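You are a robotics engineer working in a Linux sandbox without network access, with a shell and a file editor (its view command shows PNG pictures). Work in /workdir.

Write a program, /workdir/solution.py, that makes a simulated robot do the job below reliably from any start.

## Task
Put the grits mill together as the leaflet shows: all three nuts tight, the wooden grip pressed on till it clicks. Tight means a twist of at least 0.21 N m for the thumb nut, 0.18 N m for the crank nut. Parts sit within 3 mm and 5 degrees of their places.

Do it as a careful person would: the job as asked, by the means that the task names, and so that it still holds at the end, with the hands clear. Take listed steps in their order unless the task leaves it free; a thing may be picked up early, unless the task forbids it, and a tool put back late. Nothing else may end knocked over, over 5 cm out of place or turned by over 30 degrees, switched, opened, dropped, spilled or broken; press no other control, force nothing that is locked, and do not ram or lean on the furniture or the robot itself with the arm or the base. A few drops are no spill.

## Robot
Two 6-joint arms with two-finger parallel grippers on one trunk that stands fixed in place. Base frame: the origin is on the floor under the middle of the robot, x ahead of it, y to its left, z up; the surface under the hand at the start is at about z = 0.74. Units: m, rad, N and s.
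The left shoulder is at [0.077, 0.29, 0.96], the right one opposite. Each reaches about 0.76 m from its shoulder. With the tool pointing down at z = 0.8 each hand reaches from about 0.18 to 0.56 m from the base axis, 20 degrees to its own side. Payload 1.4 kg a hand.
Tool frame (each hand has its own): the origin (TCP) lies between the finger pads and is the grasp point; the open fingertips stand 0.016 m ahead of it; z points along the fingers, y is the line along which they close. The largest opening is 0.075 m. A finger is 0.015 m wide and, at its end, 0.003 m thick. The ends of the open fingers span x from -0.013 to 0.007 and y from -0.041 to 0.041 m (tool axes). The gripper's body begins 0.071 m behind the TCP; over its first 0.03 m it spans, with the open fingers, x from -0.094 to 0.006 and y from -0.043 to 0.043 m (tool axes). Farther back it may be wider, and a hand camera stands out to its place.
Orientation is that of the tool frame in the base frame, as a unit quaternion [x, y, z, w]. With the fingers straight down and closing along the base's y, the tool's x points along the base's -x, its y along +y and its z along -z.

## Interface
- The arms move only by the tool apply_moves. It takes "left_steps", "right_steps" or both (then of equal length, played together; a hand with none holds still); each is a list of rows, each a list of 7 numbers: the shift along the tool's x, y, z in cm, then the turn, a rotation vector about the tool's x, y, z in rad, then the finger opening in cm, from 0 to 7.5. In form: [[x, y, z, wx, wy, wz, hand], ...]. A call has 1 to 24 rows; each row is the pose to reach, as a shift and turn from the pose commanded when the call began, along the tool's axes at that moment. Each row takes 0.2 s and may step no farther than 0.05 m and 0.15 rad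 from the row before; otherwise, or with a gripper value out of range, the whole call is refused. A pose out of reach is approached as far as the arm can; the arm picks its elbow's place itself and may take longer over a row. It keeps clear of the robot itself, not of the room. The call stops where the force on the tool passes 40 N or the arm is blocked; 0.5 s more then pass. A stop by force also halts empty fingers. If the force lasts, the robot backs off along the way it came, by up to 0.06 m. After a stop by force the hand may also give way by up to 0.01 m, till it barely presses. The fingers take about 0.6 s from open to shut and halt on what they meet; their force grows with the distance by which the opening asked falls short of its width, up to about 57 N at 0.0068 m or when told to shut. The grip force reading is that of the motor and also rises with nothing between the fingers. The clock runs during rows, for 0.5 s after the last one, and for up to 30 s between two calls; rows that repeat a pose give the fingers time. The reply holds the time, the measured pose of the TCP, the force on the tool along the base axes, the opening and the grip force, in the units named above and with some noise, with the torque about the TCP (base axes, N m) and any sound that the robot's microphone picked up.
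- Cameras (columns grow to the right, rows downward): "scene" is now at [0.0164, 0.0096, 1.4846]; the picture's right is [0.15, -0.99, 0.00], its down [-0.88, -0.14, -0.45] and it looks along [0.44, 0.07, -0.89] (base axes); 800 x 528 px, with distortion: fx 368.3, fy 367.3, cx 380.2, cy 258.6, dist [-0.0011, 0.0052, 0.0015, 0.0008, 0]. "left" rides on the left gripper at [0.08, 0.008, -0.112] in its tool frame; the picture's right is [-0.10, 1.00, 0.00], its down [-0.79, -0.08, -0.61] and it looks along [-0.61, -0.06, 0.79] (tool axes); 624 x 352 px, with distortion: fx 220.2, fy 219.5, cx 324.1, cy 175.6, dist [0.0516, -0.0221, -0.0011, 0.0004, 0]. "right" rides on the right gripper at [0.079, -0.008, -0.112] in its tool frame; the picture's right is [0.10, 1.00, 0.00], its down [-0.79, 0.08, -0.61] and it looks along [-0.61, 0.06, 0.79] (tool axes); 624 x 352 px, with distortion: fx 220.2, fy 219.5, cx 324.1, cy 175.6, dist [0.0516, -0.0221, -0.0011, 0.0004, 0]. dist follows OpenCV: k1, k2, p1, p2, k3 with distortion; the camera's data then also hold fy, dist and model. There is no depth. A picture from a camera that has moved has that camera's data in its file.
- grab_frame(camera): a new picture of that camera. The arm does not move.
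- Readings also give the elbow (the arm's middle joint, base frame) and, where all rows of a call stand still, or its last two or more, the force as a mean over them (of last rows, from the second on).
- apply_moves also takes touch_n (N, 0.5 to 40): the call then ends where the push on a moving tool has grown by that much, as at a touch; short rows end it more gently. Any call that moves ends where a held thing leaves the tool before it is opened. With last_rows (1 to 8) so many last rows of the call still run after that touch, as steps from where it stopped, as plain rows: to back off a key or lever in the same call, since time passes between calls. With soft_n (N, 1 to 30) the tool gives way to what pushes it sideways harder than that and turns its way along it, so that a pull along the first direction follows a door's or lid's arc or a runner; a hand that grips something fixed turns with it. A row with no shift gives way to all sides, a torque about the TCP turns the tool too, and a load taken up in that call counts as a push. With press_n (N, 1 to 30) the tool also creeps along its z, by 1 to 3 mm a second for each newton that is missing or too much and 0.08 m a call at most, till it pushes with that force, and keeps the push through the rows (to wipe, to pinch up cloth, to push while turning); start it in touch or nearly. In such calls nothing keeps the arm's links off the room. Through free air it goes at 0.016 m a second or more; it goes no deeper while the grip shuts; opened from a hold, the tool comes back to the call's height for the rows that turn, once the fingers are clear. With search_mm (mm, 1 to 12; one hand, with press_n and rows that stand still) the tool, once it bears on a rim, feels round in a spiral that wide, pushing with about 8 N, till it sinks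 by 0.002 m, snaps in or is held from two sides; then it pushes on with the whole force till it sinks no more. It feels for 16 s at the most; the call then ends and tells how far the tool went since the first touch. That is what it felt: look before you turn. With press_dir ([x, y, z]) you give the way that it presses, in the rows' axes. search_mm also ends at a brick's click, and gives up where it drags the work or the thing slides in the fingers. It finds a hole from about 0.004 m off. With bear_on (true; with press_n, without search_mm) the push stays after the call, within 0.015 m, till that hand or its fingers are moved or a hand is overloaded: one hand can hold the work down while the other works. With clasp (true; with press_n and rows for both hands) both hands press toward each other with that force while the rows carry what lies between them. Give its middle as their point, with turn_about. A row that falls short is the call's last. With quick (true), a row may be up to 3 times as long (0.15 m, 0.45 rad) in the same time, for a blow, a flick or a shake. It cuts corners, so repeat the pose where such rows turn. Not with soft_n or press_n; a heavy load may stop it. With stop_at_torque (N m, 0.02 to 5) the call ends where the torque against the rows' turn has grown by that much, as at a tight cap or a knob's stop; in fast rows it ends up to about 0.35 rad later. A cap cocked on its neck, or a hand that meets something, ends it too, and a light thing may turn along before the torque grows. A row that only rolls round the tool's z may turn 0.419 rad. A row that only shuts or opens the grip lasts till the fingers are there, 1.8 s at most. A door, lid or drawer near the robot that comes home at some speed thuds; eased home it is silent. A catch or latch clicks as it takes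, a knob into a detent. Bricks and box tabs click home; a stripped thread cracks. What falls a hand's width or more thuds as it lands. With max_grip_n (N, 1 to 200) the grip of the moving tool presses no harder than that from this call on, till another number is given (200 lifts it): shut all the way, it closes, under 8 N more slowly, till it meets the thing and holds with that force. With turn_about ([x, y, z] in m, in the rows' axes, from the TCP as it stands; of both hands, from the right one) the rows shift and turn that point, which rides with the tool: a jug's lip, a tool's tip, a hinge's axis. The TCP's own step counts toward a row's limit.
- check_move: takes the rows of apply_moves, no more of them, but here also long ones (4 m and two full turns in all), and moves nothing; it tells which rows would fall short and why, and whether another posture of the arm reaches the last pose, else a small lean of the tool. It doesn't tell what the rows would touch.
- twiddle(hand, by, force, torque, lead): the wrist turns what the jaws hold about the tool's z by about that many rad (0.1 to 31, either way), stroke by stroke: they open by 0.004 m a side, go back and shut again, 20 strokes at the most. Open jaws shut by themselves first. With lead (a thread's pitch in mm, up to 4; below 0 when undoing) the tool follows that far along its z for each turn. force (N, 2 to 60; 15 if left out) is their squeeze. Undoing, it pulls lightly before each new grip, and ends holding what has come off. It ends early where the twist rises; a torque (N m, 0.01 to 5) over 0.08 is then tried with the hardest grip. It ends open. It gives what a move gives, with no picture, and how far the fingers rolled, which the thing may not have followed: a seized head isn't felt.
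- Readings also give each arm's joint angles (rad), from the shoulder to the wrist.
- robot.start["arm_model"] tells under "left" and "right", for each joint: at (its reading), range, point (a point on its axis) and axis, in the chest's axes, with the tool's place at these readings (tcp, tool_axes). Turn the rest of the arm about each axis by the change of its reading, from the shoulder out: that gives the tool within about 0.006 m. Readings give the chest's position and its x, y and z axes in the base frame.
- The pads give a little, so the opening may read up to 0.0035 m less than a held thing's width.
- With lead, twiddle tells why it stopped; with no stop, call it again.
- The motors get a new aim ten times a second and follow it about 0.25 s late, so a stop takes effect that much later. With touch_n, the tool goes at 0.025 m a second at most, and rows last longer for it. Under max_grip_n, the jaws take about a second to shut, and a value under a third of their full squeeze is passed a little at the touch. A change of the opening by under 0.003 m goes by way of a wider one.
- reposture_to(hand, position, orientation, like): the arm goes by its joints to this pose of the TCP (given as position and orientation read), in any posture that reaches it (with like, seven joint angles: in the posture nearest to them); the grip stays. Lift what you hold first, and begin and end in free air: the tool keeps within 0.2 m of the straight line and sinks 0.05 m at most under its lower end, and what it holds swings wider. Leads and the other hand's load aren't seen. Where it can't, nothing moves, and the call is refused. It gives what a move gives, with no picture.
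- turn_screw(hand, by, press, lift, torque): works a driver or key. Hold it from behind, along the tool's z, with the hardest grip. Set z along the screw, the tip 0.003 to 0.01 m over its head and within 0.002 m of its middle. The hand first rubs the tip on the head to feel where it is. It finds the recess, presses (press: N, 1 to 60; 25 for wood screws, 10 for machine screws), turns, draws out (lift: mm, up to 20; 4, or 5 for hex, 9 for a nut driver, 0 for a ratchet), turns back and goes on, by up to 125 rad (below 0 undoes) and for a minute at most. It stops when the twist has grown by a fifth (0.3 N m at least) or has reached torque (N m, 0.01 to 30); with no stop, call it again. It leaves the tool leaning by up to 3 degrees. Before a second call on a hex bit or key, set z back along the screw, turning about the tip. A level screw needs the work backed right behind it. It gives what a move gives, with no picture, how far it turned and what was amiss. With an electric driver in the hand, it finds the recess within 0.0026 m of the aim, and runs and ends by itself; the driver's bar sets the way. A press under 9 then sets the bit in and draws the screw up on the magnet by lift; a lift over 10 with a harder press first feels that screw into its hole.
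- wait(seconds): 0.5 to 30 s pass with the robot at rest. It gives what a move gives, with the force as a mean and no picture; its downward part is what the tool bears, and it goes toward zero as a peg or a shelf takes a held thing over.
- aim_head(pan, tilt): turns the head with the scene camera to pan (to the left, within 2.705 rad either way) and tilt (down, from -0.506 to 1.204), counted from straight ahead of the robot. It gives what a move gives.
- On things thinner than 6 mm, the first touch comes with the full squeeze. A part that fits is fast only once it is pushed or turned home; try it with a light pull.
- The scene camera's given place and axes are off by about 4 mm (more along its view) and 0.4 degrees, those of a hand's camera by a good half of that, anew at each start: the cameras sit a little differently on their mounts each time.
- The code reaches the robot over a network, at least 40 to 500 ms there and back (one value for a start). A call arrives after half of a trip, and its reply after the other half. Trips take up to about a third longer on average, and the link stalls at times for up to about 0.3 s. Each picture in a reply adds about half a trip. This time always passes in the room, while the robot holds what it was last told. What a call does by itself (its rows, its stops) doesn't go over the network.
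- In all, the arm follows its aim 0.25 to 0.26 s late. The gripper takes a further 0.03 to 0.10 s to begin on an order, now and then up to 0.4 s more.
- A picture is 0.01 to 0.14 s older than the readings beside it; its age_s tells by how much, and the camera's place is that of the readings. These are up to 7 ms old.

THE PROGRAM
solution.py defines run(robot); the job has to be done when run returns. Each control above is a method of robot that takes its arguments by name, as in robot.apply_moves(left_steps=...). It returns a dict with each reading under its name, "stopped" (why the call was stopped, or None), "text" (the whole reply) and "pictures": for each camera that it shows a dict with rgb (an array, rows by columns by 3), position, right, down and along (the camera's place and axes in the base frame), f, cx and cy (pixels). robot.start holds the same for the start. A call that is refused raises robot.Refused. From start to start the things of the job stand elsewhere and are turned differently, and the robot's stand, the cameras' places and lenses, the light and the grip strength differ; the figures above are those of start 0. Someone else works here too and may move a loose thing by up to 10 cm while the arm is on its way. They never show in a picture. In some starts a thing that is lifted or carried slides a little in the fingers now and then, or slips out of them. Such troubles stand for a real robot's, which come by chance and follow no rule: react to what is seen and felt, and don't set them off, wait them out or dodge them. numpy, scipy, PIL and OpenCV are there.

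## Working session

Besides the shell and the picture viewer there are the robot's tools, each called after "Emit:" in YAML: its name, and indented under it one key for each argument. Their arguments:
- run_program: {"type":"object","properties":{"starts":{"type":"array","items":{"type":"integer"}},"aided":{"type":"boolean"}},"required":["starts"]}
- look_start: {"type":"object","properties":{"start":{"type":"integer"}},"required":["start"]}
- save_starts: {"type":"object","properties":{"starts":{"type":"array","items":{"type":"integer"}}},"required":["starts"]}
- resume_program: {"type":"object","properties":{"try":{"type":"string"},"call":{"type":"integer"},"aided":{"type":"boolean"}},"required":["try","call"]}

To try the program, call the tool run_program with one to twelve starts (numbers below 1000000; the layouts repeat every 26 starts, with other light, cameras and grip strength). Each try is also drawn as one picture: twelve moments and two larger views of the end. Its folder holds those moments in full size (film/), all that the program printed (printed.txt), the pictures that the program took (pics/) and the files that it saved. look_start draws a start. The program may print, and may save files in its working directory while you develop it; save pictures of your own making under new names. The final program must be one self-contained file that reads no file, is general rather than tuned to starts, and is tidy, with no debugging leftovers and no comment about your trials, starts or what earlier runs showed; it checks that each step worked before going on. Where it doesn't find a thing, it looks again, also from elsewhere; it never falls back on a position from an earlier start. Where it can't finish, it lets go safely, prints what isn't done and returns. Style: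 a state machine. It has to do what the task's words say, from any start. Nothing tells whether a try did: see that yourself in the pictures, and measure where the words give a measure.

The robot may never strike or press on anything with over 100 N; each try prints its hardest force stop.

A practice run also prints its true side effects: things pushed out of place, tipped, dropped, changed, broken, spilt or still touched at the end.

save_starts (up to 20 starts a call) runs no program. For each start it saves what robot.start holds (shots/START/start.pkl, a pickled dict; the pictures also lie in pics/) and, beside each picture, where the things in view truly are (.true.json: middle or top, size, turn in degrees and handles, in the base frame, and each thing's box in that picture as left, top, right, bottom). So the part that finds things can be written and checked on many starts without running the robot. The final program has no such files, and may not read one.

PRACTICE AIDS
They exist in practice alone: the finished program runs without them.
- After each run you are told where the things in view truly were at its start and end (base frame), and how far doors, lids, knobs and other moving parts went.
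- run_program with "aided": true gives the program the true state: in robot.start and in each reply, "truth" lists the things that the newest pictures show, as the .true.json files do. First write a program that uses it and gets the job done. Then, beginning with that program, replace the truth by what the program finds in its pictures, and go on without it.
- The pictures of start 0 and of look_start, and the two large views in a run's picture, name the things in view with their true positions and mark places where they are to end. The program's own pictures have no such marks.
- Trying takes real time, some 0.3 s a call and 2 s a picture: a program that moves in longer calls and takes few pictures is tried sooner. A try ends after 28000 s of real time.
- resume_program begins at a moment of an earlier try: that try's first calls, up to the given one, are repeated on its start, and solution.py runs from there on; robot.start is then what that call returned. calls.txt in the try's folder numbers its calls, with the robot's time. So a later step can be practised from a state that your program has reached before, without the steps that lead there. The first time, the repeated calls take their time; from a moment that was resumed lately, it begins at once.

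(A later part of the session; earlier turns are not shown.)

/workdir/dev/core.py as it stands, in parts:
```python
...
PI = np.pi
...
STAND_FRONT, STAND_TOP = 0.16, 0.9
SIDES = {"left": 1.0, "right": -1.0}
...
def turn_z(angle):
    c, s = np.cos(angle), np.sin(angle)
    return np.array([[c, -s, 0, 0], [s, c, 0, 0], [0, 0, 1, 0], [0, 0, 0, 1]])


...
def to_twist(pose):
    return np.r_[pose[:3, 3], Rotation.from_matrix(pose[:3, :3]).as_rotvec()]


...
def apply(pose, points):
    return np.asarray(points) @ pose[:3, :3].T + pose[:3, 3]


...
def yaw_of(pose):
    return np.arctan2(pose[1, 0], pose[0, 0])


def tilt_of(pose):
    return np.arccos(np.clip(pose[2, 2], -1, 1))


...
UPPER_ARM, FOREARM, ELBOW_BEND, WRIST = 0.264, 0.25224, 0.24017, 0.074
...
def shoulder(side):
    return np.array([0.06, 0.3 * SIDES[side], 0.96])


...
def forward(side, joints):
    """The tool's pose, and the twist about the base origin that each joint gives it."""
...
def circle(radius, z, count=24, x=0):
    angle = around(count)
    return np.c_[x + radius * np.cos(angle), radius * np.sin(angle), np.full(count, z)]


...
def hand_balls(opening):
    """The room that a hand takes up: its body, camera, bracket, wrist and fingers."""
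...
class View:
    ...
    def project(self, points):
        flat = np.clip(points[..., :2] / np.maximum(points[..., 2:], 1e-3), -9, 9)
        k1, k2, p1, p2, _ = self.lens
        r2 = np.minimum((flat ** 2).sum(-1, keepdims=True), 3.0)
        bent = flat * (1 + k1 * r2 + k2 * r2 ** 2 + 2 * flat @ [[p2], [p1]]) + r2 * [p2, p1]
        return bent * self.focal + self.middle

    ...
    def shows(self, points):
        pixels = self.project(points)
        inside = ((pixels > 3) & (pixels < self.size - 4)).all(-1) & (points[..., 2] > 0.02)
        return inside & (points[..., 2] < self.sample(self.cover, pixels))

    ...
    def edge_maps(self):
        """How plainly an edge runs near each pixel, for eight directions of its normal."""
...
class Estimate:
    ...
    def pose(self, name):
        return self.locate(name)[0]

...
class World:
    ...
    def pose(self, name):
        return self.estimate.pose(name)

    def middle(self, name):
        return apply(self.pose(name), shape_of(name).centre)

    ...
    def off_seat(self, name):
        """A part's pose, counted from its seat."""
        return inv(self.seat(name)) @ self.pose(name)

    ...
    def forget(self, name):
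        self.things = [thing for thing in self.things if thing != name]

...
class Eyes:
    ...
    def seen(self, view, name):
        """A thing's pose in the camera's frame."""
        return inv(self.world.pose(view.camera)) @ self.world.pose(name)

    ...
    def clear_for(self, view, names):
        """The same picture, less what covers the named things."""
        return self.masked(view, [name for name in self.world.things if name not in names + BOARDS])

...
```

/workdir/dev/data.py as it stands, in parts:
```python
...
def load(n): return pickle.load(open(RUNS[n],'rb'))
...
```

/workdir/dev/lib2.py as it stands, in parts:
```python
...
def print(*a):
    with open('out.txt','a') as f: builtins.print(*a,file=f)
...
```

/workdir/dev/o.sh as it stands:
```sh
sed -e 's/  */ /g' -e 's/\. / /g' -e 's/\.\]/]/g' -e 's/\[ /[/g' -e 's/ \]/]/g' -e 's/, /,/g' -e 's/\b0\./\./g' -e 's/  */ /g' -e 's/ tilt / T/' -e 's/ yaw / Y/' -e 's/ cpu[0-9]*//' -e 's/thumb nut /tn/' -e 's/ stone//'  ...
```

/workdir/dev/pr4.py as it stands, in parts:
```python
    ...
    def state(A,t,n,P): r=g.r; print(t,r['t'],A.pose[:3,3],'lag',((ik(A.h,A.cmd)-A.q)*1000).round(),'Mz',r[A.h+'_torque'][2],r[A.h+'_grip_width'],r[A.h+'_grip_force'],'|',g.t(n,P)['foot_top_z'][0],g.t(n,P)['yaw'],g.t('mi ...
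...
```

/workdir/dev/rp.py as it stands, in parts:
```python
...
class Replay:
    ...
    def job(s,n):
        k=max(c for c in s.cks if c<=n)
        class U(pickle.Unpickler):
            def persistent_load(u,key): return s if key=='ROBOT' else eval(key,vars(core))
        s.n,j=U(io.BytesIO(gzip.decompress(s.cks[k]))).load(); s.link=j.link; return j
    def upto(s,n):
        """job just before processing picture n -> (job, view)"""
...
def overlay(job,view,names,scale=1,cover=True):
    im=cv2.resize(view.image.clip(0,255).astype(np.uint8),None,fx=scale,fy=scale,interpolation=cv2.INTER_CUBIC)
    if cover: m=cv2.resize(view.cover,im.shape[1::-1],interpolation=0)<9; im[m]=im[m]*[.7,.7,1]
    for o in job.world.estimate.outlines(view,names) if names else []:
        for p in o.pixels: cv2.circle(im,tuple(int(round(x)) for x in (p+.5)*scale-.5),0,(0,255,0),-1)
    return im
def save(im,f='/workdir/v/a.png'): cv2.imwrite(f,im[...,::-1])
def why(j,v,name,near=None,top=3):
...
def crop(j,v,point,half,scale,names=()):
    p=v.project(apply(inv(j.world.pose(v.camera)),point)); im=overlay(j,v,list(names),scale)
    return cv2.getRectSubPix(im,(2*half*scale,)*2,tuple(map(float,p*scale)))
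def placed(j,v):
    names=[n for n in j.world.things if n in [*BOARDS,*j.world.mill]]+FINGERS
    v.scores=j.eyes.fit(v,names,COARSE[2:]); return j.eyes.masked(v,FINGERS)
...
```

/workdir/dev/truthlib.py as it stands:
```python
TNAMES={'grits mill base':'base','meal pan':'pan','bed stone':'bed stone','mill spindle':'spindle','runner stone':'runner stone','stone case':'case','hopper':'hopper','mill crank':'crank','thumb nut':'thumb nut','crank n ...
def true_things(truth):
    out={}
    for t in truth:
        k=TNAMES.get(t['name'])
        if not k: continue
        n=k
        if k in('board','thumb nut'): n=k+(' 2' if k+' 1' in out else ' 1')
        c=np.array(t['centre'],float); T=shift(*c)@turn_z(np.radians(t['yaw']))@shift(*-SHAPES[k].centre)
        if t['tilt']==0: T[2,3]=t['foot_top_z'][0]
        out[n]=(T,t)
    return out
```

View /workdir/v/a.png

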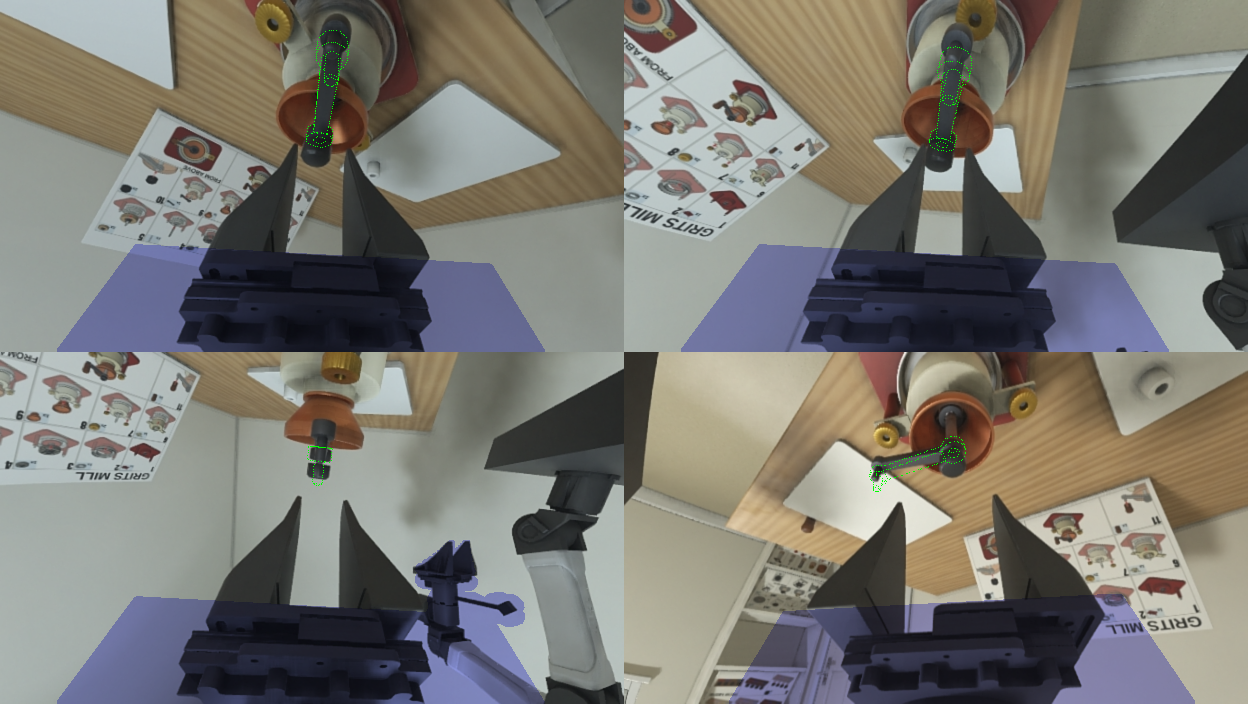

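```bash
cd /workdir/dev; cat > t_c.py <<'E'
from rp import *
np.set_printoptions(precision=1)
for run in sys.argv[1:]:
  r=Replay(run); last=None; print(run)
  for n in sorted(r.cks):
    j=r.job(n); w=j.world
    if 'crank' in w.mill:
        o=w.off_seat('crank'); e=Rotation.from_matrix(o[:3,:3]).as_euler('ZYX',degrees=True); s=w.off_seat('spindle')
        t=f"{o[:3,3]*1000} ypr{e} sp{to_twist(inv(turn_z(yaw_of(s)))@s)[2]*1000:.1f} {np.degrees(tilt_of(s)):.1f}"
        if t!=last: print(' ',n,j.state.name,j.name,t)
        last=t
E
python t_c.py 019_start61 019_start60 019_start54 | cut -c1-120; ./o.sh 019_start61 160 | awk '/PICK crank$/{c=1} /FIND crank nut/{c=0} c' | tail -28
```

```text
019_start61
  651 CHECK crank [-0.   0.   0.9] ypr[-118.6    0.     0. ] sp0.6 0.7
  660 CHOOSE crank [ 0. -0. -0.] ypr[102.3   7.4   0. ] sp0.6 1.0
  667 PICK crank nut [ 0. -0.  0.] ypr[102.3   7.4   0. ] sp0.6 1.0
  673 INSERT crank nut [ 0.  0. -0.] ypr[102.3   7.4   0. ] sp0.6 1.0
  684 LET_GO crank nut [-0.5 -0.9 -0.4] ypr[93.  10.6 -1.6] sp0.6 1.5
  688 HOLD_CRANK crank nut [ 0.7  0.3 -0.6] ypr[-129.1   -5.3    7.3] sp0.6 1.5
  698 HOLD_CRANK crank nut [ 1.3  0.7 -1.8] ypr[-87.7  -7.3   2.6] sp0.6 0.5
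  704 RECOVER crank nut [ 1.2  1.  -1.9] ypr[-86.4  -5.2   2.9] sp0.6 0.2
  713 HOLD_CRANK crank nut [ 1.2  0.9 -2. ] ypr[-86.5  -5.2   2.9] sp0.6 0.2
  722 RECOVER crank nut [ 1.1  0.9 -2. ] ypr[-85.4  -2.8   2.6] sp0.6 0.2
  731 HOLD_CRANK crank nut [ 1.1  0.9 -2. ] ypr[-85.5  -2.7   2.6] sp0.6 0.2
  740 RECOVER crank nut [ 1.1  0.9 -1.9] ypr[-84.8  -4.3   2.4] sp0.6 0.3
  749 HOLD_CRANK crank nut [ 1.1  0.9 -1.9] ypr[-84.8  -4.2   2.5] sp0.6 0.3
  758 RECOVER crank nut [ 1.   0.8 -1.9] ypr[-84.5  -4.2   2.3] sp0.6 0.4
  767 HOLD_CRANK crank nut [ 1.   0.8 -1.9] ypr[-84.5  -4.2   2.3] sp0.6 0.3
019_start60
  613 CHECK crank [-0.  0.  0.] ypr[96.4  0.   0. ] sp0.6 0.5
  614 CHOOSE crank [ 0. -0.  0.] ypr[94.5  7.4  0. ] sp0.6 0.3
  621 PICK crank nut [0. 0. 0.] ypr[94.5  7.4  0. ] sp0.6 0.3
  636 LET_GO crank nut [-0.2  0.3  0.8] ypr[92.5  7.7 -0.4] sp0.6 0.1
  640 HOLD_CRANK crank nut [-0.1 -0.2  1.1] ypr[89.4  9.2 -0.8] sp0.6 0.3
  655 HOLD_CRANK crank nut [ 0.  -0.3  1.1] ypr[-65.5  -8.2  -3.1] sp0.6 0.5
  664 RECOVER crank nut [ 0.  -0.3  1.1] ypr[-63.1 -12.5  -3.4] sp0.6 0.4
  673 HOLD_CRANK crank nut [-0.  -0.3  1.1] ypr[-63.1 -12.4  -3.4] sp0.6 0.4
  687 HOLD_CRANK crank nut [-0.9 -1.2 -0.3] ypr[-77.4  -6.6  -5. ] sp0.6 0.5
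  689 RECOVER crank nut [-0.3 -0.7  1.8] ypr[120.8   3.1   6.1] sp0.6 0.5
  697 HOLD_CRANK crank nut [-0.3 -0.7  1.7] ypr[120.8   3.1   6.1] sp0.6 0.5
  703 RECOVER crank nut [-0.7 -1.   2.5] ypr[-85.9  -5.3  -3.9] sp0.6 0.6
  712 HOLD_CRANK crank nut [-0.7 -1.   2.3] ypr[-85.9  -5.5  -3.9] sp0.6 0.7
  721 RECOVER crank nut [-0.1 -2.1  1.4] ypr[-83.5  -9.2  -3.3] sp0.6 0.6
  730 HOLD_CRANK crank nut [-0.2 -2.   1.4] ypr[-83.5  -9.3  -3.3] sp0.6 0.6
019_start54
  522 CHECK crank [0. 0. 0.] ypr[-73.6   0.    0. ] sp0.6 0.3
  523 CHOOSE crank [-0.  0.  0.] ypr[-74.6   7.4   0. ] sp0.6 0.4
  529 PICK crank nut [ 0. -0. -0.] ypr[-74.6   7.4  -0. ] sp0.6 0.4
  535 INSERT crank nut [0. 0. 0.] ypr[-74.6   7.4   0. ] sp0.6 0.4
  577 LET_GO crank nut [-0.8  1.3 -0.6] ypr[-77.    9.6  -0.4] sp0.5 0.8
  581 HOLD_CRANK crank nut [-0.5  0.5  0.1] ypr[-83.2   9.   -1.1] sp0.5 1.2
  592 HOLD_CRANK crank nut [ 0.3  2.2 -9.1] ypr[170.8   1.6  -6.1] sp0.6 0.6
  603 HOLD_CRANK crank nut [ 0.6  3.  -0.9] ypr[-93.6   5.4   2.9] sp0.6 0.8
  609 SCREW crank nut [1.  1.7 0.9] ypr[-94.1   8.5   2.2] sp0.6 0.9
  728 CHECK crank nut [ 0. -0.  0.] ypr[-93.   0.   0.] sp0.6 0.8
  729 CHOOSE crank nut [-2.1 -3.  -2.1] ypr[-103.9    2.3    0.4] sp0.6 1.0
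  753 PRESS grip [-2.4 -2.9 -1.7] ypr[-104.5    2.     0.3] sp0.6 0.8
  759 INSPECT grip [-1.9 -2.6 -1.6] ypr[-105.1    0.8    0. ] sp0.6 0.6
 look 612 r crk70 bae80 est[-41.8 -4.8 161] true[-41.6 -4.3 160] T0/1 Y-110/-110
 mill est[-41.8 -4.8 161] true[-41.6 -4.3 160] T0/1 Y-110/-110
 land .156 [0 0] est[-39.5 -5.5 153.7] true[-39.8 -3.4 154] T1/0 Y-110/-110
 passed False est[-39.1 -5.5 152.8] true[-39.3 -2.1 154] T1/1 Y-111/-110
 look 620 r crk68 bae78 est[-40.7 2.4 160.4] true[-40.7 2.8 160] T0/1 Y-119/-119
 mill est[-40.7 2.4 160.4] true[-40.7 2.8 160] T0/1 Y-119/-119
 land .156 [0 0] est[-40.2 1.8 155.2] true[-40.3 4.2 156] T1/0 Y-119/-118
 passed False est[-39.1 -.1 153.2] true[-39.8 3.3 154] T1/1 Y-120/-119
 look 627 r crk69 bae82 est[-39.9 9.5 159] true[-39.9 10 158] T0/1 Y-128/-128
 mill est[-39.9 9.5 159] true[-39.9 10 158] T0/1 Y-128/-128
 land .156 [0 0] est[-39.2 7.8 154.7] true[-39 10.4 156] T0/1 Y-128/-128
 passed False est[-38.1 5.9 153.9] true[-38.5 9.5 154] T1/1 Y-129/-128
 look 635 r crk71 bae87 est[-37.8 15 161.9] true[-38.1 15.4 161] T0/1 Y-136/-136
 mill est[-37.8 15 161.9] true[-38.1 15.4 161] T0/1 Y-136/-136
 land .156 [0 0] est[-36.9 13.9 154.6] true[-37.2 15.8 156] T1/1 Y-136/-136
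 passed False est[-35.8 12.5 153.7] true[-35.9 15.4 153] T1/2 Y-137/-137
 look 642 r crk72 bae84 est[-35.7 19.8 162.5] true[-35.9 19.9 162] T0/1 Y-145/-145
 mill est[-35.7 19.8 162.5] true[-35.9 19.9 162] T0/1 Y-145/-145
 land .156 [0 0] est[-34.9 19 151.4] true[-35.5 21.2 150] T1/2 Y-145/-145
 passed True est[-33.1 19.4 148.1] true[-33.7 19.9 146] T0/1 Y-145/-145
 lower .144 est[-32.8 19.2 147.2] true[-33.7 19.9 146] T0/1 Y-145/-145
#648 t1424 LET_GO crank
 released est[-35.2 19.9 147.5] true[-34.6 26.1 141] T1/8 Y-145/-152
#651 t1429 CHECK crank
 look 652 r bae86 crk34 rue30 est[-36.4 21 144.6] true[-34.6 26.1 141] T4/8 Y-145/-152
 look 658 l bae65 crk28 est[40.7 10.6 144.6] true[-34.6 26.1 141] T4/8 Y74/-152
 look 660 l crk39 th243 bae73 est[40.2 12 145] true[-34.6 26.1 141] T5/8 Y75/-152
#660 t1452 CHOOSE crank
```

```bash
cd /workdir/dev; for r in 64 57 72; do echo == $r; ./o.sh 019_start$r 170 | grep -B4 -A3 -E ">>>.*(reach|nut: the fingers)"; done | cut -c1-170
```

```text
== 64
 stroke right .2 -2.16
 crank_hold left .84 1.31
 stroke right .0 1.31
 look 580 r bae64 crt60 rue26 crk24 bee10 spe32 est[.7 .4 161.6] true[1 0 162] T0/0 Y15/-118
>>> crank nut: the right arm does not reach that far
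#580 t1187 RECOVER crank nut
 released est[.6 .3 161.6] true[1 0 162] T0/0 Y15/-118
#581 t1191 CHOOSE crank nut
--
 crank_hold left 1.04 1.31
 stroke right .12 1.31
 look 601 r bae84 rue43 crt60 spe45 crk18 est[-1.1 1.3 162.1] true[-1 1 162] T1/1 Y15/135
 hold crank 11.5 53.9 [.9 -.1 -.6 1.3 .4 1.2] est[-33.8 27.2 141.7] true[-33 28.9 140] T8/9 Y140/140
>>> crank nut: the right arm does not reach that far
#605 t1247 RECOVER crank nut
 released est[-1.1 1.3 162.1] true[-.1 3 162] T1/1 Y15/135
#608 t1251 CHOOSE crank nut
== 57
#702 t1413 HOLD_CRANK crank nut
 stroke left .0 -2.88
 crank_hold right 1.04 .0
 look 708 r bae78 crk38 crt74 spe45 est[.7 -.3 162.8] true[1 0 162] T0/0 Y14/54
>>> crank nut: the fingers do not have it
#711 t1437 RECOVER crank nut
 released est[.7 -.3 162.8] true[0 -1 162] T0/0 Y14/52
#713 t1440 CHOOSE crank nut
--
#720 t1455 HOLD_CRANK crank nut
 stroke left .0 -2.88
 crank_hold right 1.04 .0
 look 726 r bae73 crt72 crk33 spe26 est[-.1 -1 162.5] true[0 -1 162] T2/0 Y14/52
>>> crank nut: the right arm does not reach that far
#726 t1473 RECOVER crank nut
 released est[-.1 -1 162.5] true[0 -1 162] T2/0 Y14/52
#727 t1477 CHOOSE crank nut
--
 stroke left .0 -2.88
 crank_hold right 1.04 -2.88
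 stroke right .24 -1.44
 look 740 r bae59 crt77 rue23 crk20 bee20 spe27 pan35 est[-.2 -.6 162.8] true[0 -1 162] T1/0 Y14/52
>>> crank nut: the right arm does not reach that far
#740 t1510 RECOVER crank nut
 released est[-.2 -.6 162.8] true[0 -1 162] T1/0 Y14/52
#741 t1515 CHOOSE crank nut
== 72
 rec 138 l runner True e[2 5 0] T0/0 Y-0/114
#138 t292 PICK runner
 plan left .12 True [36.9 9.9 79.4]
 ! 139 left hand out of reach,approached as far as the arm can: row 3 (row 3: the arm would meet the robot's body; short by .004 m and .122 rad)
>>> runner: the left arm stopped: out of reach
#139 t301 RECOVER runner
 released e[2 5 0] T0/0 Y-0/114
#141 t304 CHOOSE runner
--
#363 t779 PICK tn2
 plan left .0 True [35.9 2.1 82.8]
 look 369 l bae67 th272 e[-1 4 0] T20/18 Y-0/67
 ! 370 left hand out of reach,approached as far as the arm can: row 3 (row 3: the arm would meet the robot's body; short by .008 m and .017 rad)
>>> tn2: the left arm stopped: out of reach
#370 t800 RECOVER tn2
 released e[-1 4 -0] T20/18 Y-0/67
#372 t803 CHOOSE tn2
--
#379 t821 PICK tn2
 plan left .0 True [35.9 2.1 82.8]
 look 385 l bae69 th269 e[-1 4 -0] T19/18 Y-0/67
 ! 387 left hand out of reach,approached as far as the arm can: row 1 (row 1: the arm would meet the robot's body; short by .014 m and .017 rad)
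>>> tn2: the left arm stopped: out of reach
#387 t843 RECOVER tn2
 released e[-1 4 -0] T19/18 Y-0/67
#389 t846 CHOOSE tn2
--
 stroke left .0 -2.88
 crank_hold right 1.04 -2.88
 stroke left .24 -2.88
 look 629 l bae78 rue41 crt69 crk26 spe22 bee27 est[-1.4 .2 161.9] true[-2.1 .8 162] T1/1 Y-68/30
>>> crank nut: the left arm does not reach that far
#629 t1387 RECOVER crank nut
 released est[-1.4 .2 161.9] true[-2.1 .8 162] T1/1 Y-68/30
#630 t1392 CHOOSE crank nut
```

```bash
cd /workdir/dev; cat > t_b.py <<'E'
from rp import *
import glob,os
np.set_printoptions(precision=3)
def near(side,q,op):
    T=forward(side,q)[0]; B=hand_balls(op); c=apply(T,B[:,:3])
    st=np.hypot(np.maximum(c[:,0]-STAND_FRONT,0),np.maximum(c[:,2]-STAND_TOP,0))-B[:,3]
    sw,lf=q[:2]; u=np.array([np.sin(lf)*np.cos(sw),np.sin(lf)*np.sin(sw)*-SIDES[side],np.cos(lf)]); o=c-shoulder(side); own=norm(o-np.clip(o@u,0,UPPER_ARM)[:,None]*u,axis=1)-.04-B[:,3]
    return T,st.min(),c[st.argmin()],B[st.argmin()],own.min(),B[own.argmin()]
rows=[]
for p in sorted(glob.glob('/workdir/runs/01[89]*/log.pkl')):
    log=pickle.load(open(p,'rb'))
    for i,(c,k,e) in enumerate(log):
        for side in SIDES:
            if side+'_steps' in k and side+'_joint angles' in e:
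                q=np.delete(e[side+'_joint angles'],2); x=near(side,q,round(e[side+'_grip_width'],2)); bad="meet" in e['text']
                if bad: print('BAD',p[14:25],i,side,q,x[0][:3,3],x[0][:3,2],x[0][:3,0],'stand',round(x[1],3),x[2],x[3],'own',round(x[4],3),[l[55:200] for l in e['text'].split('\n') if 'meet' in l])
                else: rows.append((x[1],p[14:25],i,side,x[2],x[3]))
rows.sort(key=lambda r:r[0]); seen=set()
for r in rows:
    if (r[1],r[2]//15) not in seen and len(seen)<12: seen.add((r[1],r[2]//15)); print(round(r[0],3),*r[1:])
E
python t_b.py
```

```text
BAD 019_start72 139 left [-0.276 -0.159  2.487  0.675  1.595  0.133] [0.241 0.349 0.852] [ 0.126  0.061 -0.99 ] [-0.908 -0.395 -0.14 ] stand 0.032 [0.145 0.298 0.952] [ 0.093 -0.008 -0.114  0.02 ] own 0.018 ["n: row 3 (row 3: the arm would meet the robot's body; short by 0.004 m and 0.122 rad)"]
BAD 019_start72 370 left [ 1.269  1.147  0.833  1.155  1.634 -1.855] [ 0.266 -0.184  0.789] [ 0.062  0.012 -0.998] [0.998 0.017 0.062] stand 0.004 [ 0.185 -0.147  0.873] [-0.075 -0.039 -0.089  0.021] own 0.184 ["n: row 3 (row 3: the arm would meet the robot's body; short by 0.008 m and 0.017 rad)"]
BAD 019_start72 387 left [ 1.272  1.169  0.829  1.134  1.63  -1.859] [ 0.264 -0.187  0.779] [ 0.059  0.008 -0.998] [0.998 0.011 0.059] stand 0.003 [ 0.184 -0.15   0.864] [-0.075 -0.039 -0.089  0.021] own 0.184 ["n: row 1 (row 1: the arm would meet the robot's body; short by 0.014 m and 0.017 rad)"]
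-0.016 019_start68 684 left [0.164 0.088 0.83 ] [ 0.093 -0.008 -0.135  0.02 ]
-0.006 019_start27 603 right [ 0.174 -0.573  0.88 ] [ 0.093 -0.008 -0.114  0.02 ]
-0.003 019_start27 436 right [ 0.178 -0.417  0.877] [-0.075 -0.039 -0.089  0.021]
-0.003 019_start68 669 right [ 0.175 -0.462  0.907] [ 0.093 -0.008 -0.114  0.02 ]
-0.001 019_start54 167 right [0.18  0.158 0.899] [-0.012  0.039 -0.089  0.021]
-0.001 019_start27 33 right [ 0.179 -0.07   0.88 ] [ 0.093 -0.008 -0.114  0.02 ]
-0.0 019_start27 433 right [ 0.181 -0.346  0.899] [-0.012 -0.039 -0.089  0.021]
0.0 019_start27 209 right [0.18  0.068 0.903] [ 0.093  0.008 -0.135  0.02 ]
0.001 019_start27 211 right [0.181 0.078 0.887] [ 0.093  0.008 -0.135  0.02 ]
0.002 019_start72 389 left [ 0.181 -0.152  0.909] [-0.075 -0.039 -0.088  0.021]
0.002 018_start42 584 right [ 0.182 -0.303  0.893] [ 0.093 -0.008 -0.135  0.02 ]
0.002 019_start54 101 left [0.183 0.354 0.888] [-0.012  0.039 -0.089  0.021]
```

View /workdir/runs/019_start37/film.png

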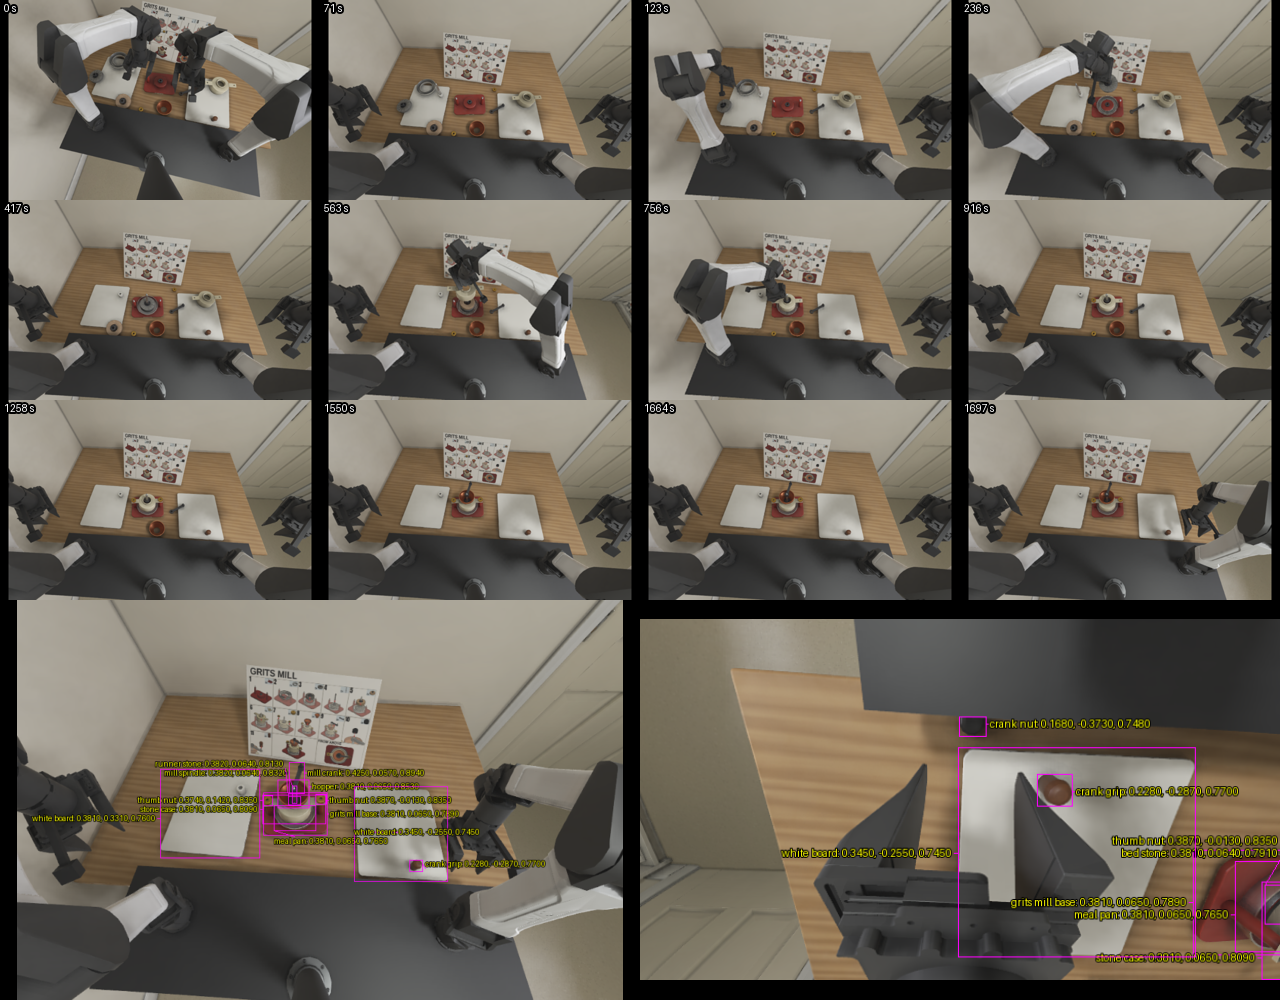

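```bash
cd /workdir/dev; ./o.sh 019_start37 150 | grep -E "crank nut" | head -60 | awk '{printf "%s; ", $0} END{print ""}' | cut -c1-2500; ./o.sh 019_start37 150 | tail -8
```

```text
 rec 9 s crank nut False ;  rec 26 s crank nut True e[169 1008 4] T90/0 Y-127/-90;  rec 43 s crank nut True ;  rec 57 s crank nut True ;  rec 163 s crank nut True e[148 1049 5] T90/0 Y-119/-90;  rec 194 s crank nut True e[83 1035 4] T90/0 Y36/-90;  rec 246 s crank nut True ;  rec 564 s crank nut True ; #598 t1415 FIND crank nut;  rec 601 l crank nut False ; #601 t1422 SEARCH crank nut;  rec 603 l crank nut False ;  rec 606 l crank nut False ;  rec 609 l crank nut False ;  rec 612 l crank nut False ;  rec 614 l crank nut False ;  rec 616 l crank nut False ;  rec 619 l crank nut False ;  rec 621 l crank nut False ;  rec 623 l crank nut False ;  rec 629 r crank nut False ;  rec 631 r crank nut False ;  rec 633 r crank nut False ;  rec 635 r crank nut False ;  rec 637 r crank nut False ;  rec 639 r crank nut False ;  rec 641 r crank nut False ;  rec 643 r crank nut False ;  rec 645 r crank nut False ; >>> crank nut: it is nowhere to be seen; #645 t1540 RECOVER crank nut; #646 t1543 CHOOSE crank nut;  rec 649 s crank nut False ; #649 t1550 FIND crank nut;  rec 652 l crank nut False ; #652 t1558 SEARCH crank nut;  rec 655 l crank nut False ;  rec 657 l crank nut False ;  rec 660 l crank nut False ;  rec 663 l crank nut False ;  rec 665 l crank nut False ;  rec 667 l crank nut False ;  rec 670 l crank nut False ;  rec 672 l crank nut False ;  rec 674 l crank nut False ;  rec 680 r crank nut False ;  rec 682 r crank nut False ;  rec 684 r crank nut False ;  rec 687 r crank nut True e[-3 -1 5] T90/0 Y89/-90; #687 t1658 CHOOSE crank nut; #689 t1664 FIND crank nut;  rec 692 r crank nut True e[-0 -6 5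] T90/0 Y91/-90; #692 t1669 PICK crank nut; >>> crank nut: no grasp brings the crank nut on; #692 t1669 RECOVER crank nut; #693 t1673 CHOOSE crank nut; #695 t1677 FIND crank nut;  rec 698 r crank nut True e[-2 -5 4] T90/0 Y89/-90; #698 t1682 PICK crank nut; >>> crank nut: no grasp brings the crank nut on; 
#698 t1682 RECOVER crank nut
 released e[-2 -5 4] T90/0 Y89/-90
#699 t1686 CHOOSE crank nut
#701 t1690 FIND crank nut
 look 704 r bae74 bee40 e[-2 -5 4] T90/0 Y89/-90
 rec 704 r crank nut True e[-2 -3 4] T90/0 Y90/-90
#704 t1696 PICK crank nut
>>> crank nut: no grasp brings the crank nut on
```

```bash
cd /workdir/dev; cat > t_n.py <<'E'
from rp import *
core.print=lambda *a:None
r=Replay('019_start37'); ims=[]
for n in (26,163):
    j,v=r.upto(n); j.world.forget('crank nut'); why(j,v,'crank nut'); ims.append(crop(j,v,j.world.middle('crank nut'),50,3,['crank nut']))
    print(j.world.table.front,j.world.table.left,j.world.table.right)
for n in (692,704):
    j,v=r.upto(n); v=placed(j,v); j.world.forget('crank nut'); why(j,v,'crank nut',np.array([.168,-.373])); ims.append(crop(j,v,np.array([.168,-.373,.75]),25,6))
top=np.hstack(ims); ims=[]
for n in (687,698):
    j,v=r.upto(n); v=placed(j,v); im=overlay(j,v,[],1,False); C=inv(j.world.pose(v.camera))
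    for x,z,c in ((.15,.893,(0,255,0)),(.15,.74,(255,255,0))):
        for p in v.project(apply(C,[(x,y,z) for y in np.arange(-.46,0,.01)])): cv2.circle(im,tuple(map(int,p.round())),0,c,-1)
    for p in v.project(apply(C,[(.15,-.46,z) for z in np.arange(.74,.895,.01)])): cv2.circle(im,tuple(map(int,p.round())),0,(255,0,0),-1)
    ims.append(im[:,12:612])
save(np.vstack([top,np.hstack(ims)]))
E
python t_n.py
```

```text
crank nut True [34 64 75]T90:0.92 [ 30 -64  75]T90:0.89 [33 64 75]T90:0.81
0.20200000000000007 0.6680000000000013 -0.6159999999999999
crank nut True [32 68 75]T90:1.02 [25 68 75]T90:0.98 [31 67 75]T90:0.98
0.20200000000000007 0.6680000000000013 -0.6159999999999999
crank nut True [ 17 -38  75]T90:1.14 [ 16 -38  75]T0:1.04 [ 16 -38  75]T180:0.88
crank nut True [ 17 -38  75]T90:1.30 [ 16 -38  75]T0:1.09 [ 16 -38  75]T180:0.93
```

View /workdir/v/a.png

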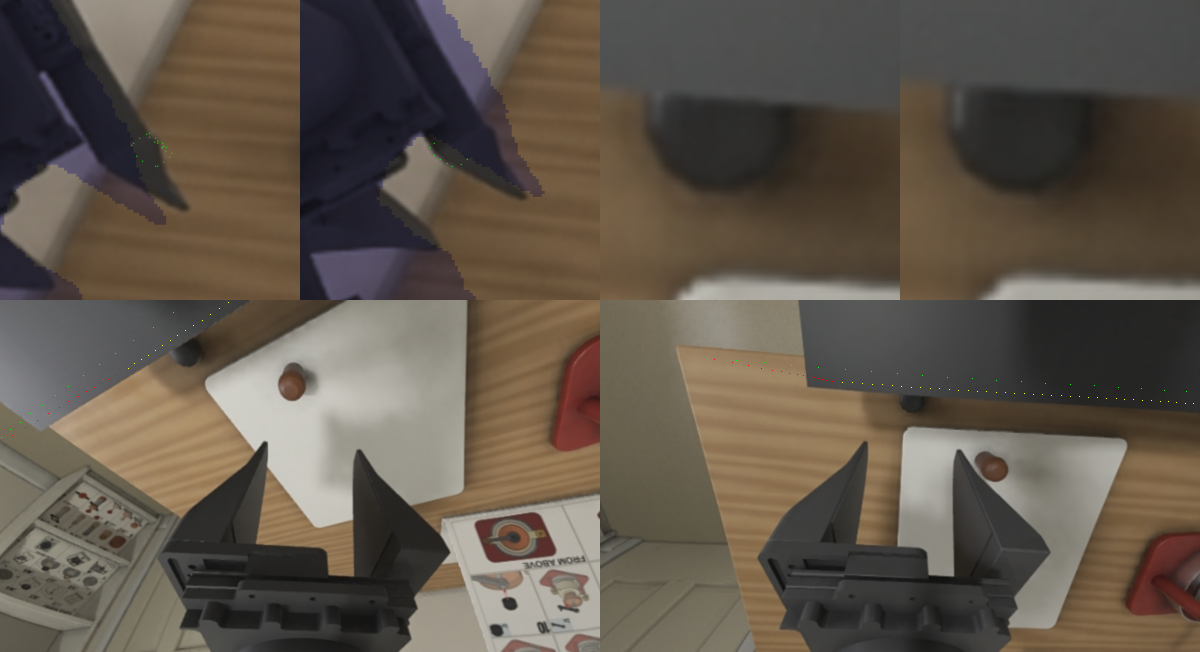

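```bash
cd /workdir/dev; cat > t_n.py <<'E'
from rp import *
import glob
core.print=lambda *a:None
c=[]
for run in ('019_start37','019_start27','019_start68','019_start54','019_start32'):
    r=Replay(run)
    for i,(cc,k,e) in enumerate(r.log):
        if cc=='grab_frame' and k['camera']!='scene':
            p=e['pictures'][k['camera']]
            if p['along'][0]<-.3 and p['position'][0]>.25: c.append((p['position'][2]+.2*p['along'][0],run,i,np.round(p['position'],2)))
c.sort(key=lambda x:x[0]); ims=[]; seen=set()
for _,run,n,pos in c:
    if (run,n//40) in seen or len(ims)>3: continue
    seen.add((run,n//40)); print(run,n,pos); r=Replay(run)
    j,v=r.upto(n); v=placed(j,v); im=(255*(overlay(j,v,[],1,False)/255)**.7).astype(np.uint8); C=inv(j.world.pose(v.camera))
    for x,z,col in ((.16,.893,(0,255,0)),(.16,.74,(255,255,0)),(.16,.85,(255,0,0))):
        P=apply(C,[(x,y,z) for y in np.arange(-.46,.46,.01)])
        for p in v.project(P[P[:,2]>.02]): cv2.circle(im,tuple(map(int,p.round())),1,col,-1)
    ims.append(im)
save(np.vstack([np.hstack(ims[:2]),np.hstack(ims[2:])]))
E
python t_n.py
```

```text
019_start54 500 [ 0.36 -0.2   0.91]
019_start54 224 [ 0.4  -0.08  0.91]
019_start54 378 [ 0.42 -0.14  0.93]
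019_start27 353 [ 0.39 -0.11  0.99]
```

View /workdir/v/a.png

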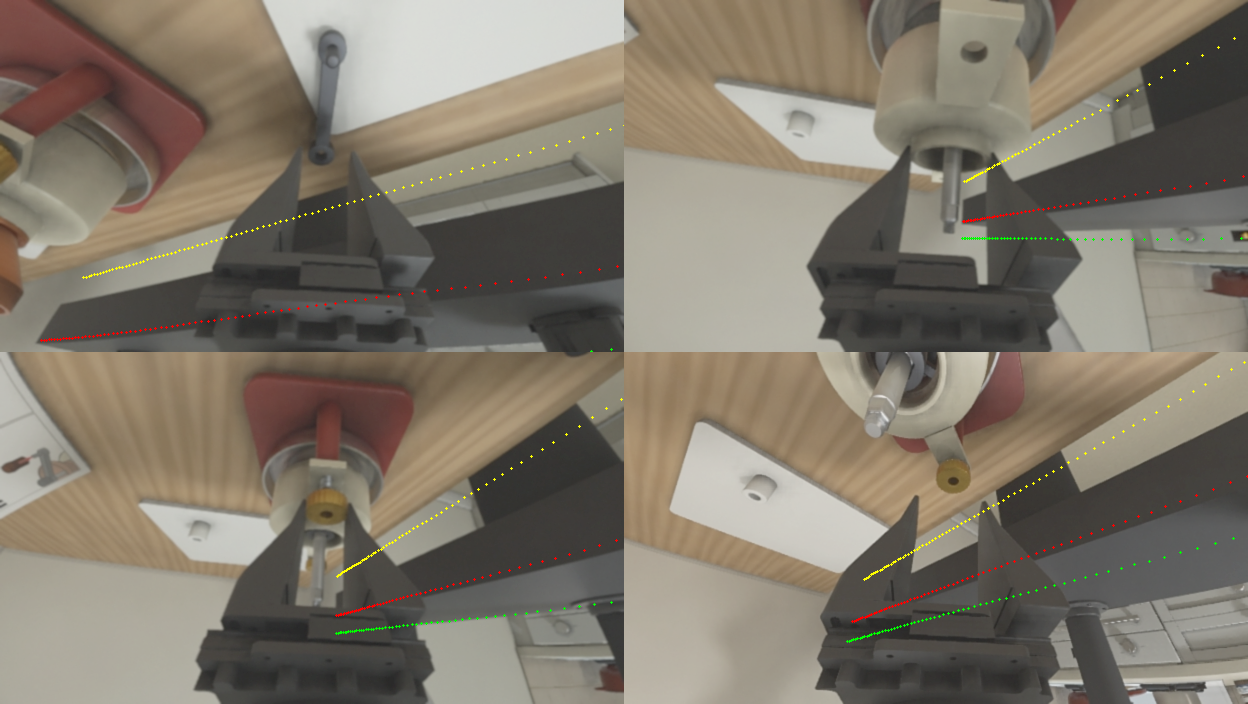

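```bash
cd /workdir/dev; cat > t_n2.py <<'E'
from rp import *
core.print=lambda *a:None
xs=np.arange(.13,.2,.002); zs=np.arange(.745,.9,.002); tot=np.zeros((len(xs),len(zs))); ys=np.arange(-.45,.45,.01)
for run,ns in (('019_start54',(500,224,378)),('019_start27',(353,)),('019_start37',(687,698,704,26))):
  r=Replay(run)
  for n in ns:
    j,v=r.upto(n)
    if 'scene' not in v.camera: v=placed(j,v); v=j.eyes.clear_for(v,[])
    else: v.cover[:]=9
    C=inv(j.world.pose(v.camera)); S=np.zeros_like(tot)
    for a,x in enumerate(xs):
        for b,z in enumerate(zs):
            P=apply(C,np.c_[0*ys+x,ys,0*ys+z]); ok=v.shows(P); px=v.project(P); d=np.gradient(px,axis=0); k=np.round((np.arctan2(d[:,1],d[:,0])+PI/2)*8/PI).astype(int)%8
            q=np.clip(px.round().astype(int),0,v.size-1); S[a,b]=(v.edge_maps[k,q[:,1],q[:,0]]*ok).sum()/(ok.sum()+3)
    tot+=S; c=j.world.pose(v.camera)[:3,3]
    if c[0]>.3: a=np.argmin(abs(xs-.17)); pk=[(round(zs[b],3),round(S[a,b],2)) for b in range(1,len(zs)-1) if S[a,b]>max(S[a,b-1],S[a,b+1],.2)]
    else: b=np.argmin(abs(zs-.851)); pk=[(round(xs[a],3),round(S[a,b],2)) for a in range(1,len(xs)-1) if S[a,b]>max(S[a-1,b],S[a+1,b],.2)]
    print(run,n,c,np.array(pk).tolist())
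a,b=np.unravel_index(tot.argmax(),tot.shape); print(xs[a],zs[b])
E
python t_n2.py
```

```text
019_start54 500 [ 0.373 -0.203  0.911] [[0.765, 0.25], [0.787, 0.28], [0.797, 0.65], [0.859, 0.66], [0.873, 0.32]]
019_start54 224 [ 0.412 -0.087  0.91 ] [[0.795, 0.78], [0.859, 0.78], [0.885, 0.35]]
019_start54 378 [ 0.425 -0.147  0.933] [[0.797, 0.65], [0.859, 0.7], [0.889, 0.24], [0.895, 0.44]]
019_start27 353 [ 0.399 -0.121  0.988] [[0.801, 0.71], [0.863, 0.66]]
019_start37 687 [ 0.159 -0.241  0.987] [[0.158, 0.42], [0.176, 0.34]]
019_start37 698 [ 0.157 -0.387  0.989] [[0.158, 0.61], [0.176, 0.57]]
019_start37 704 [ 0.157 -0.386  0.989] [[0.158, 0.62], [0.176, 0.57]]
019_start37 26 [0.02  0.006 1.487] [[0.162, 0.66]]
0.15800000000000003 0.8570000000000001
```

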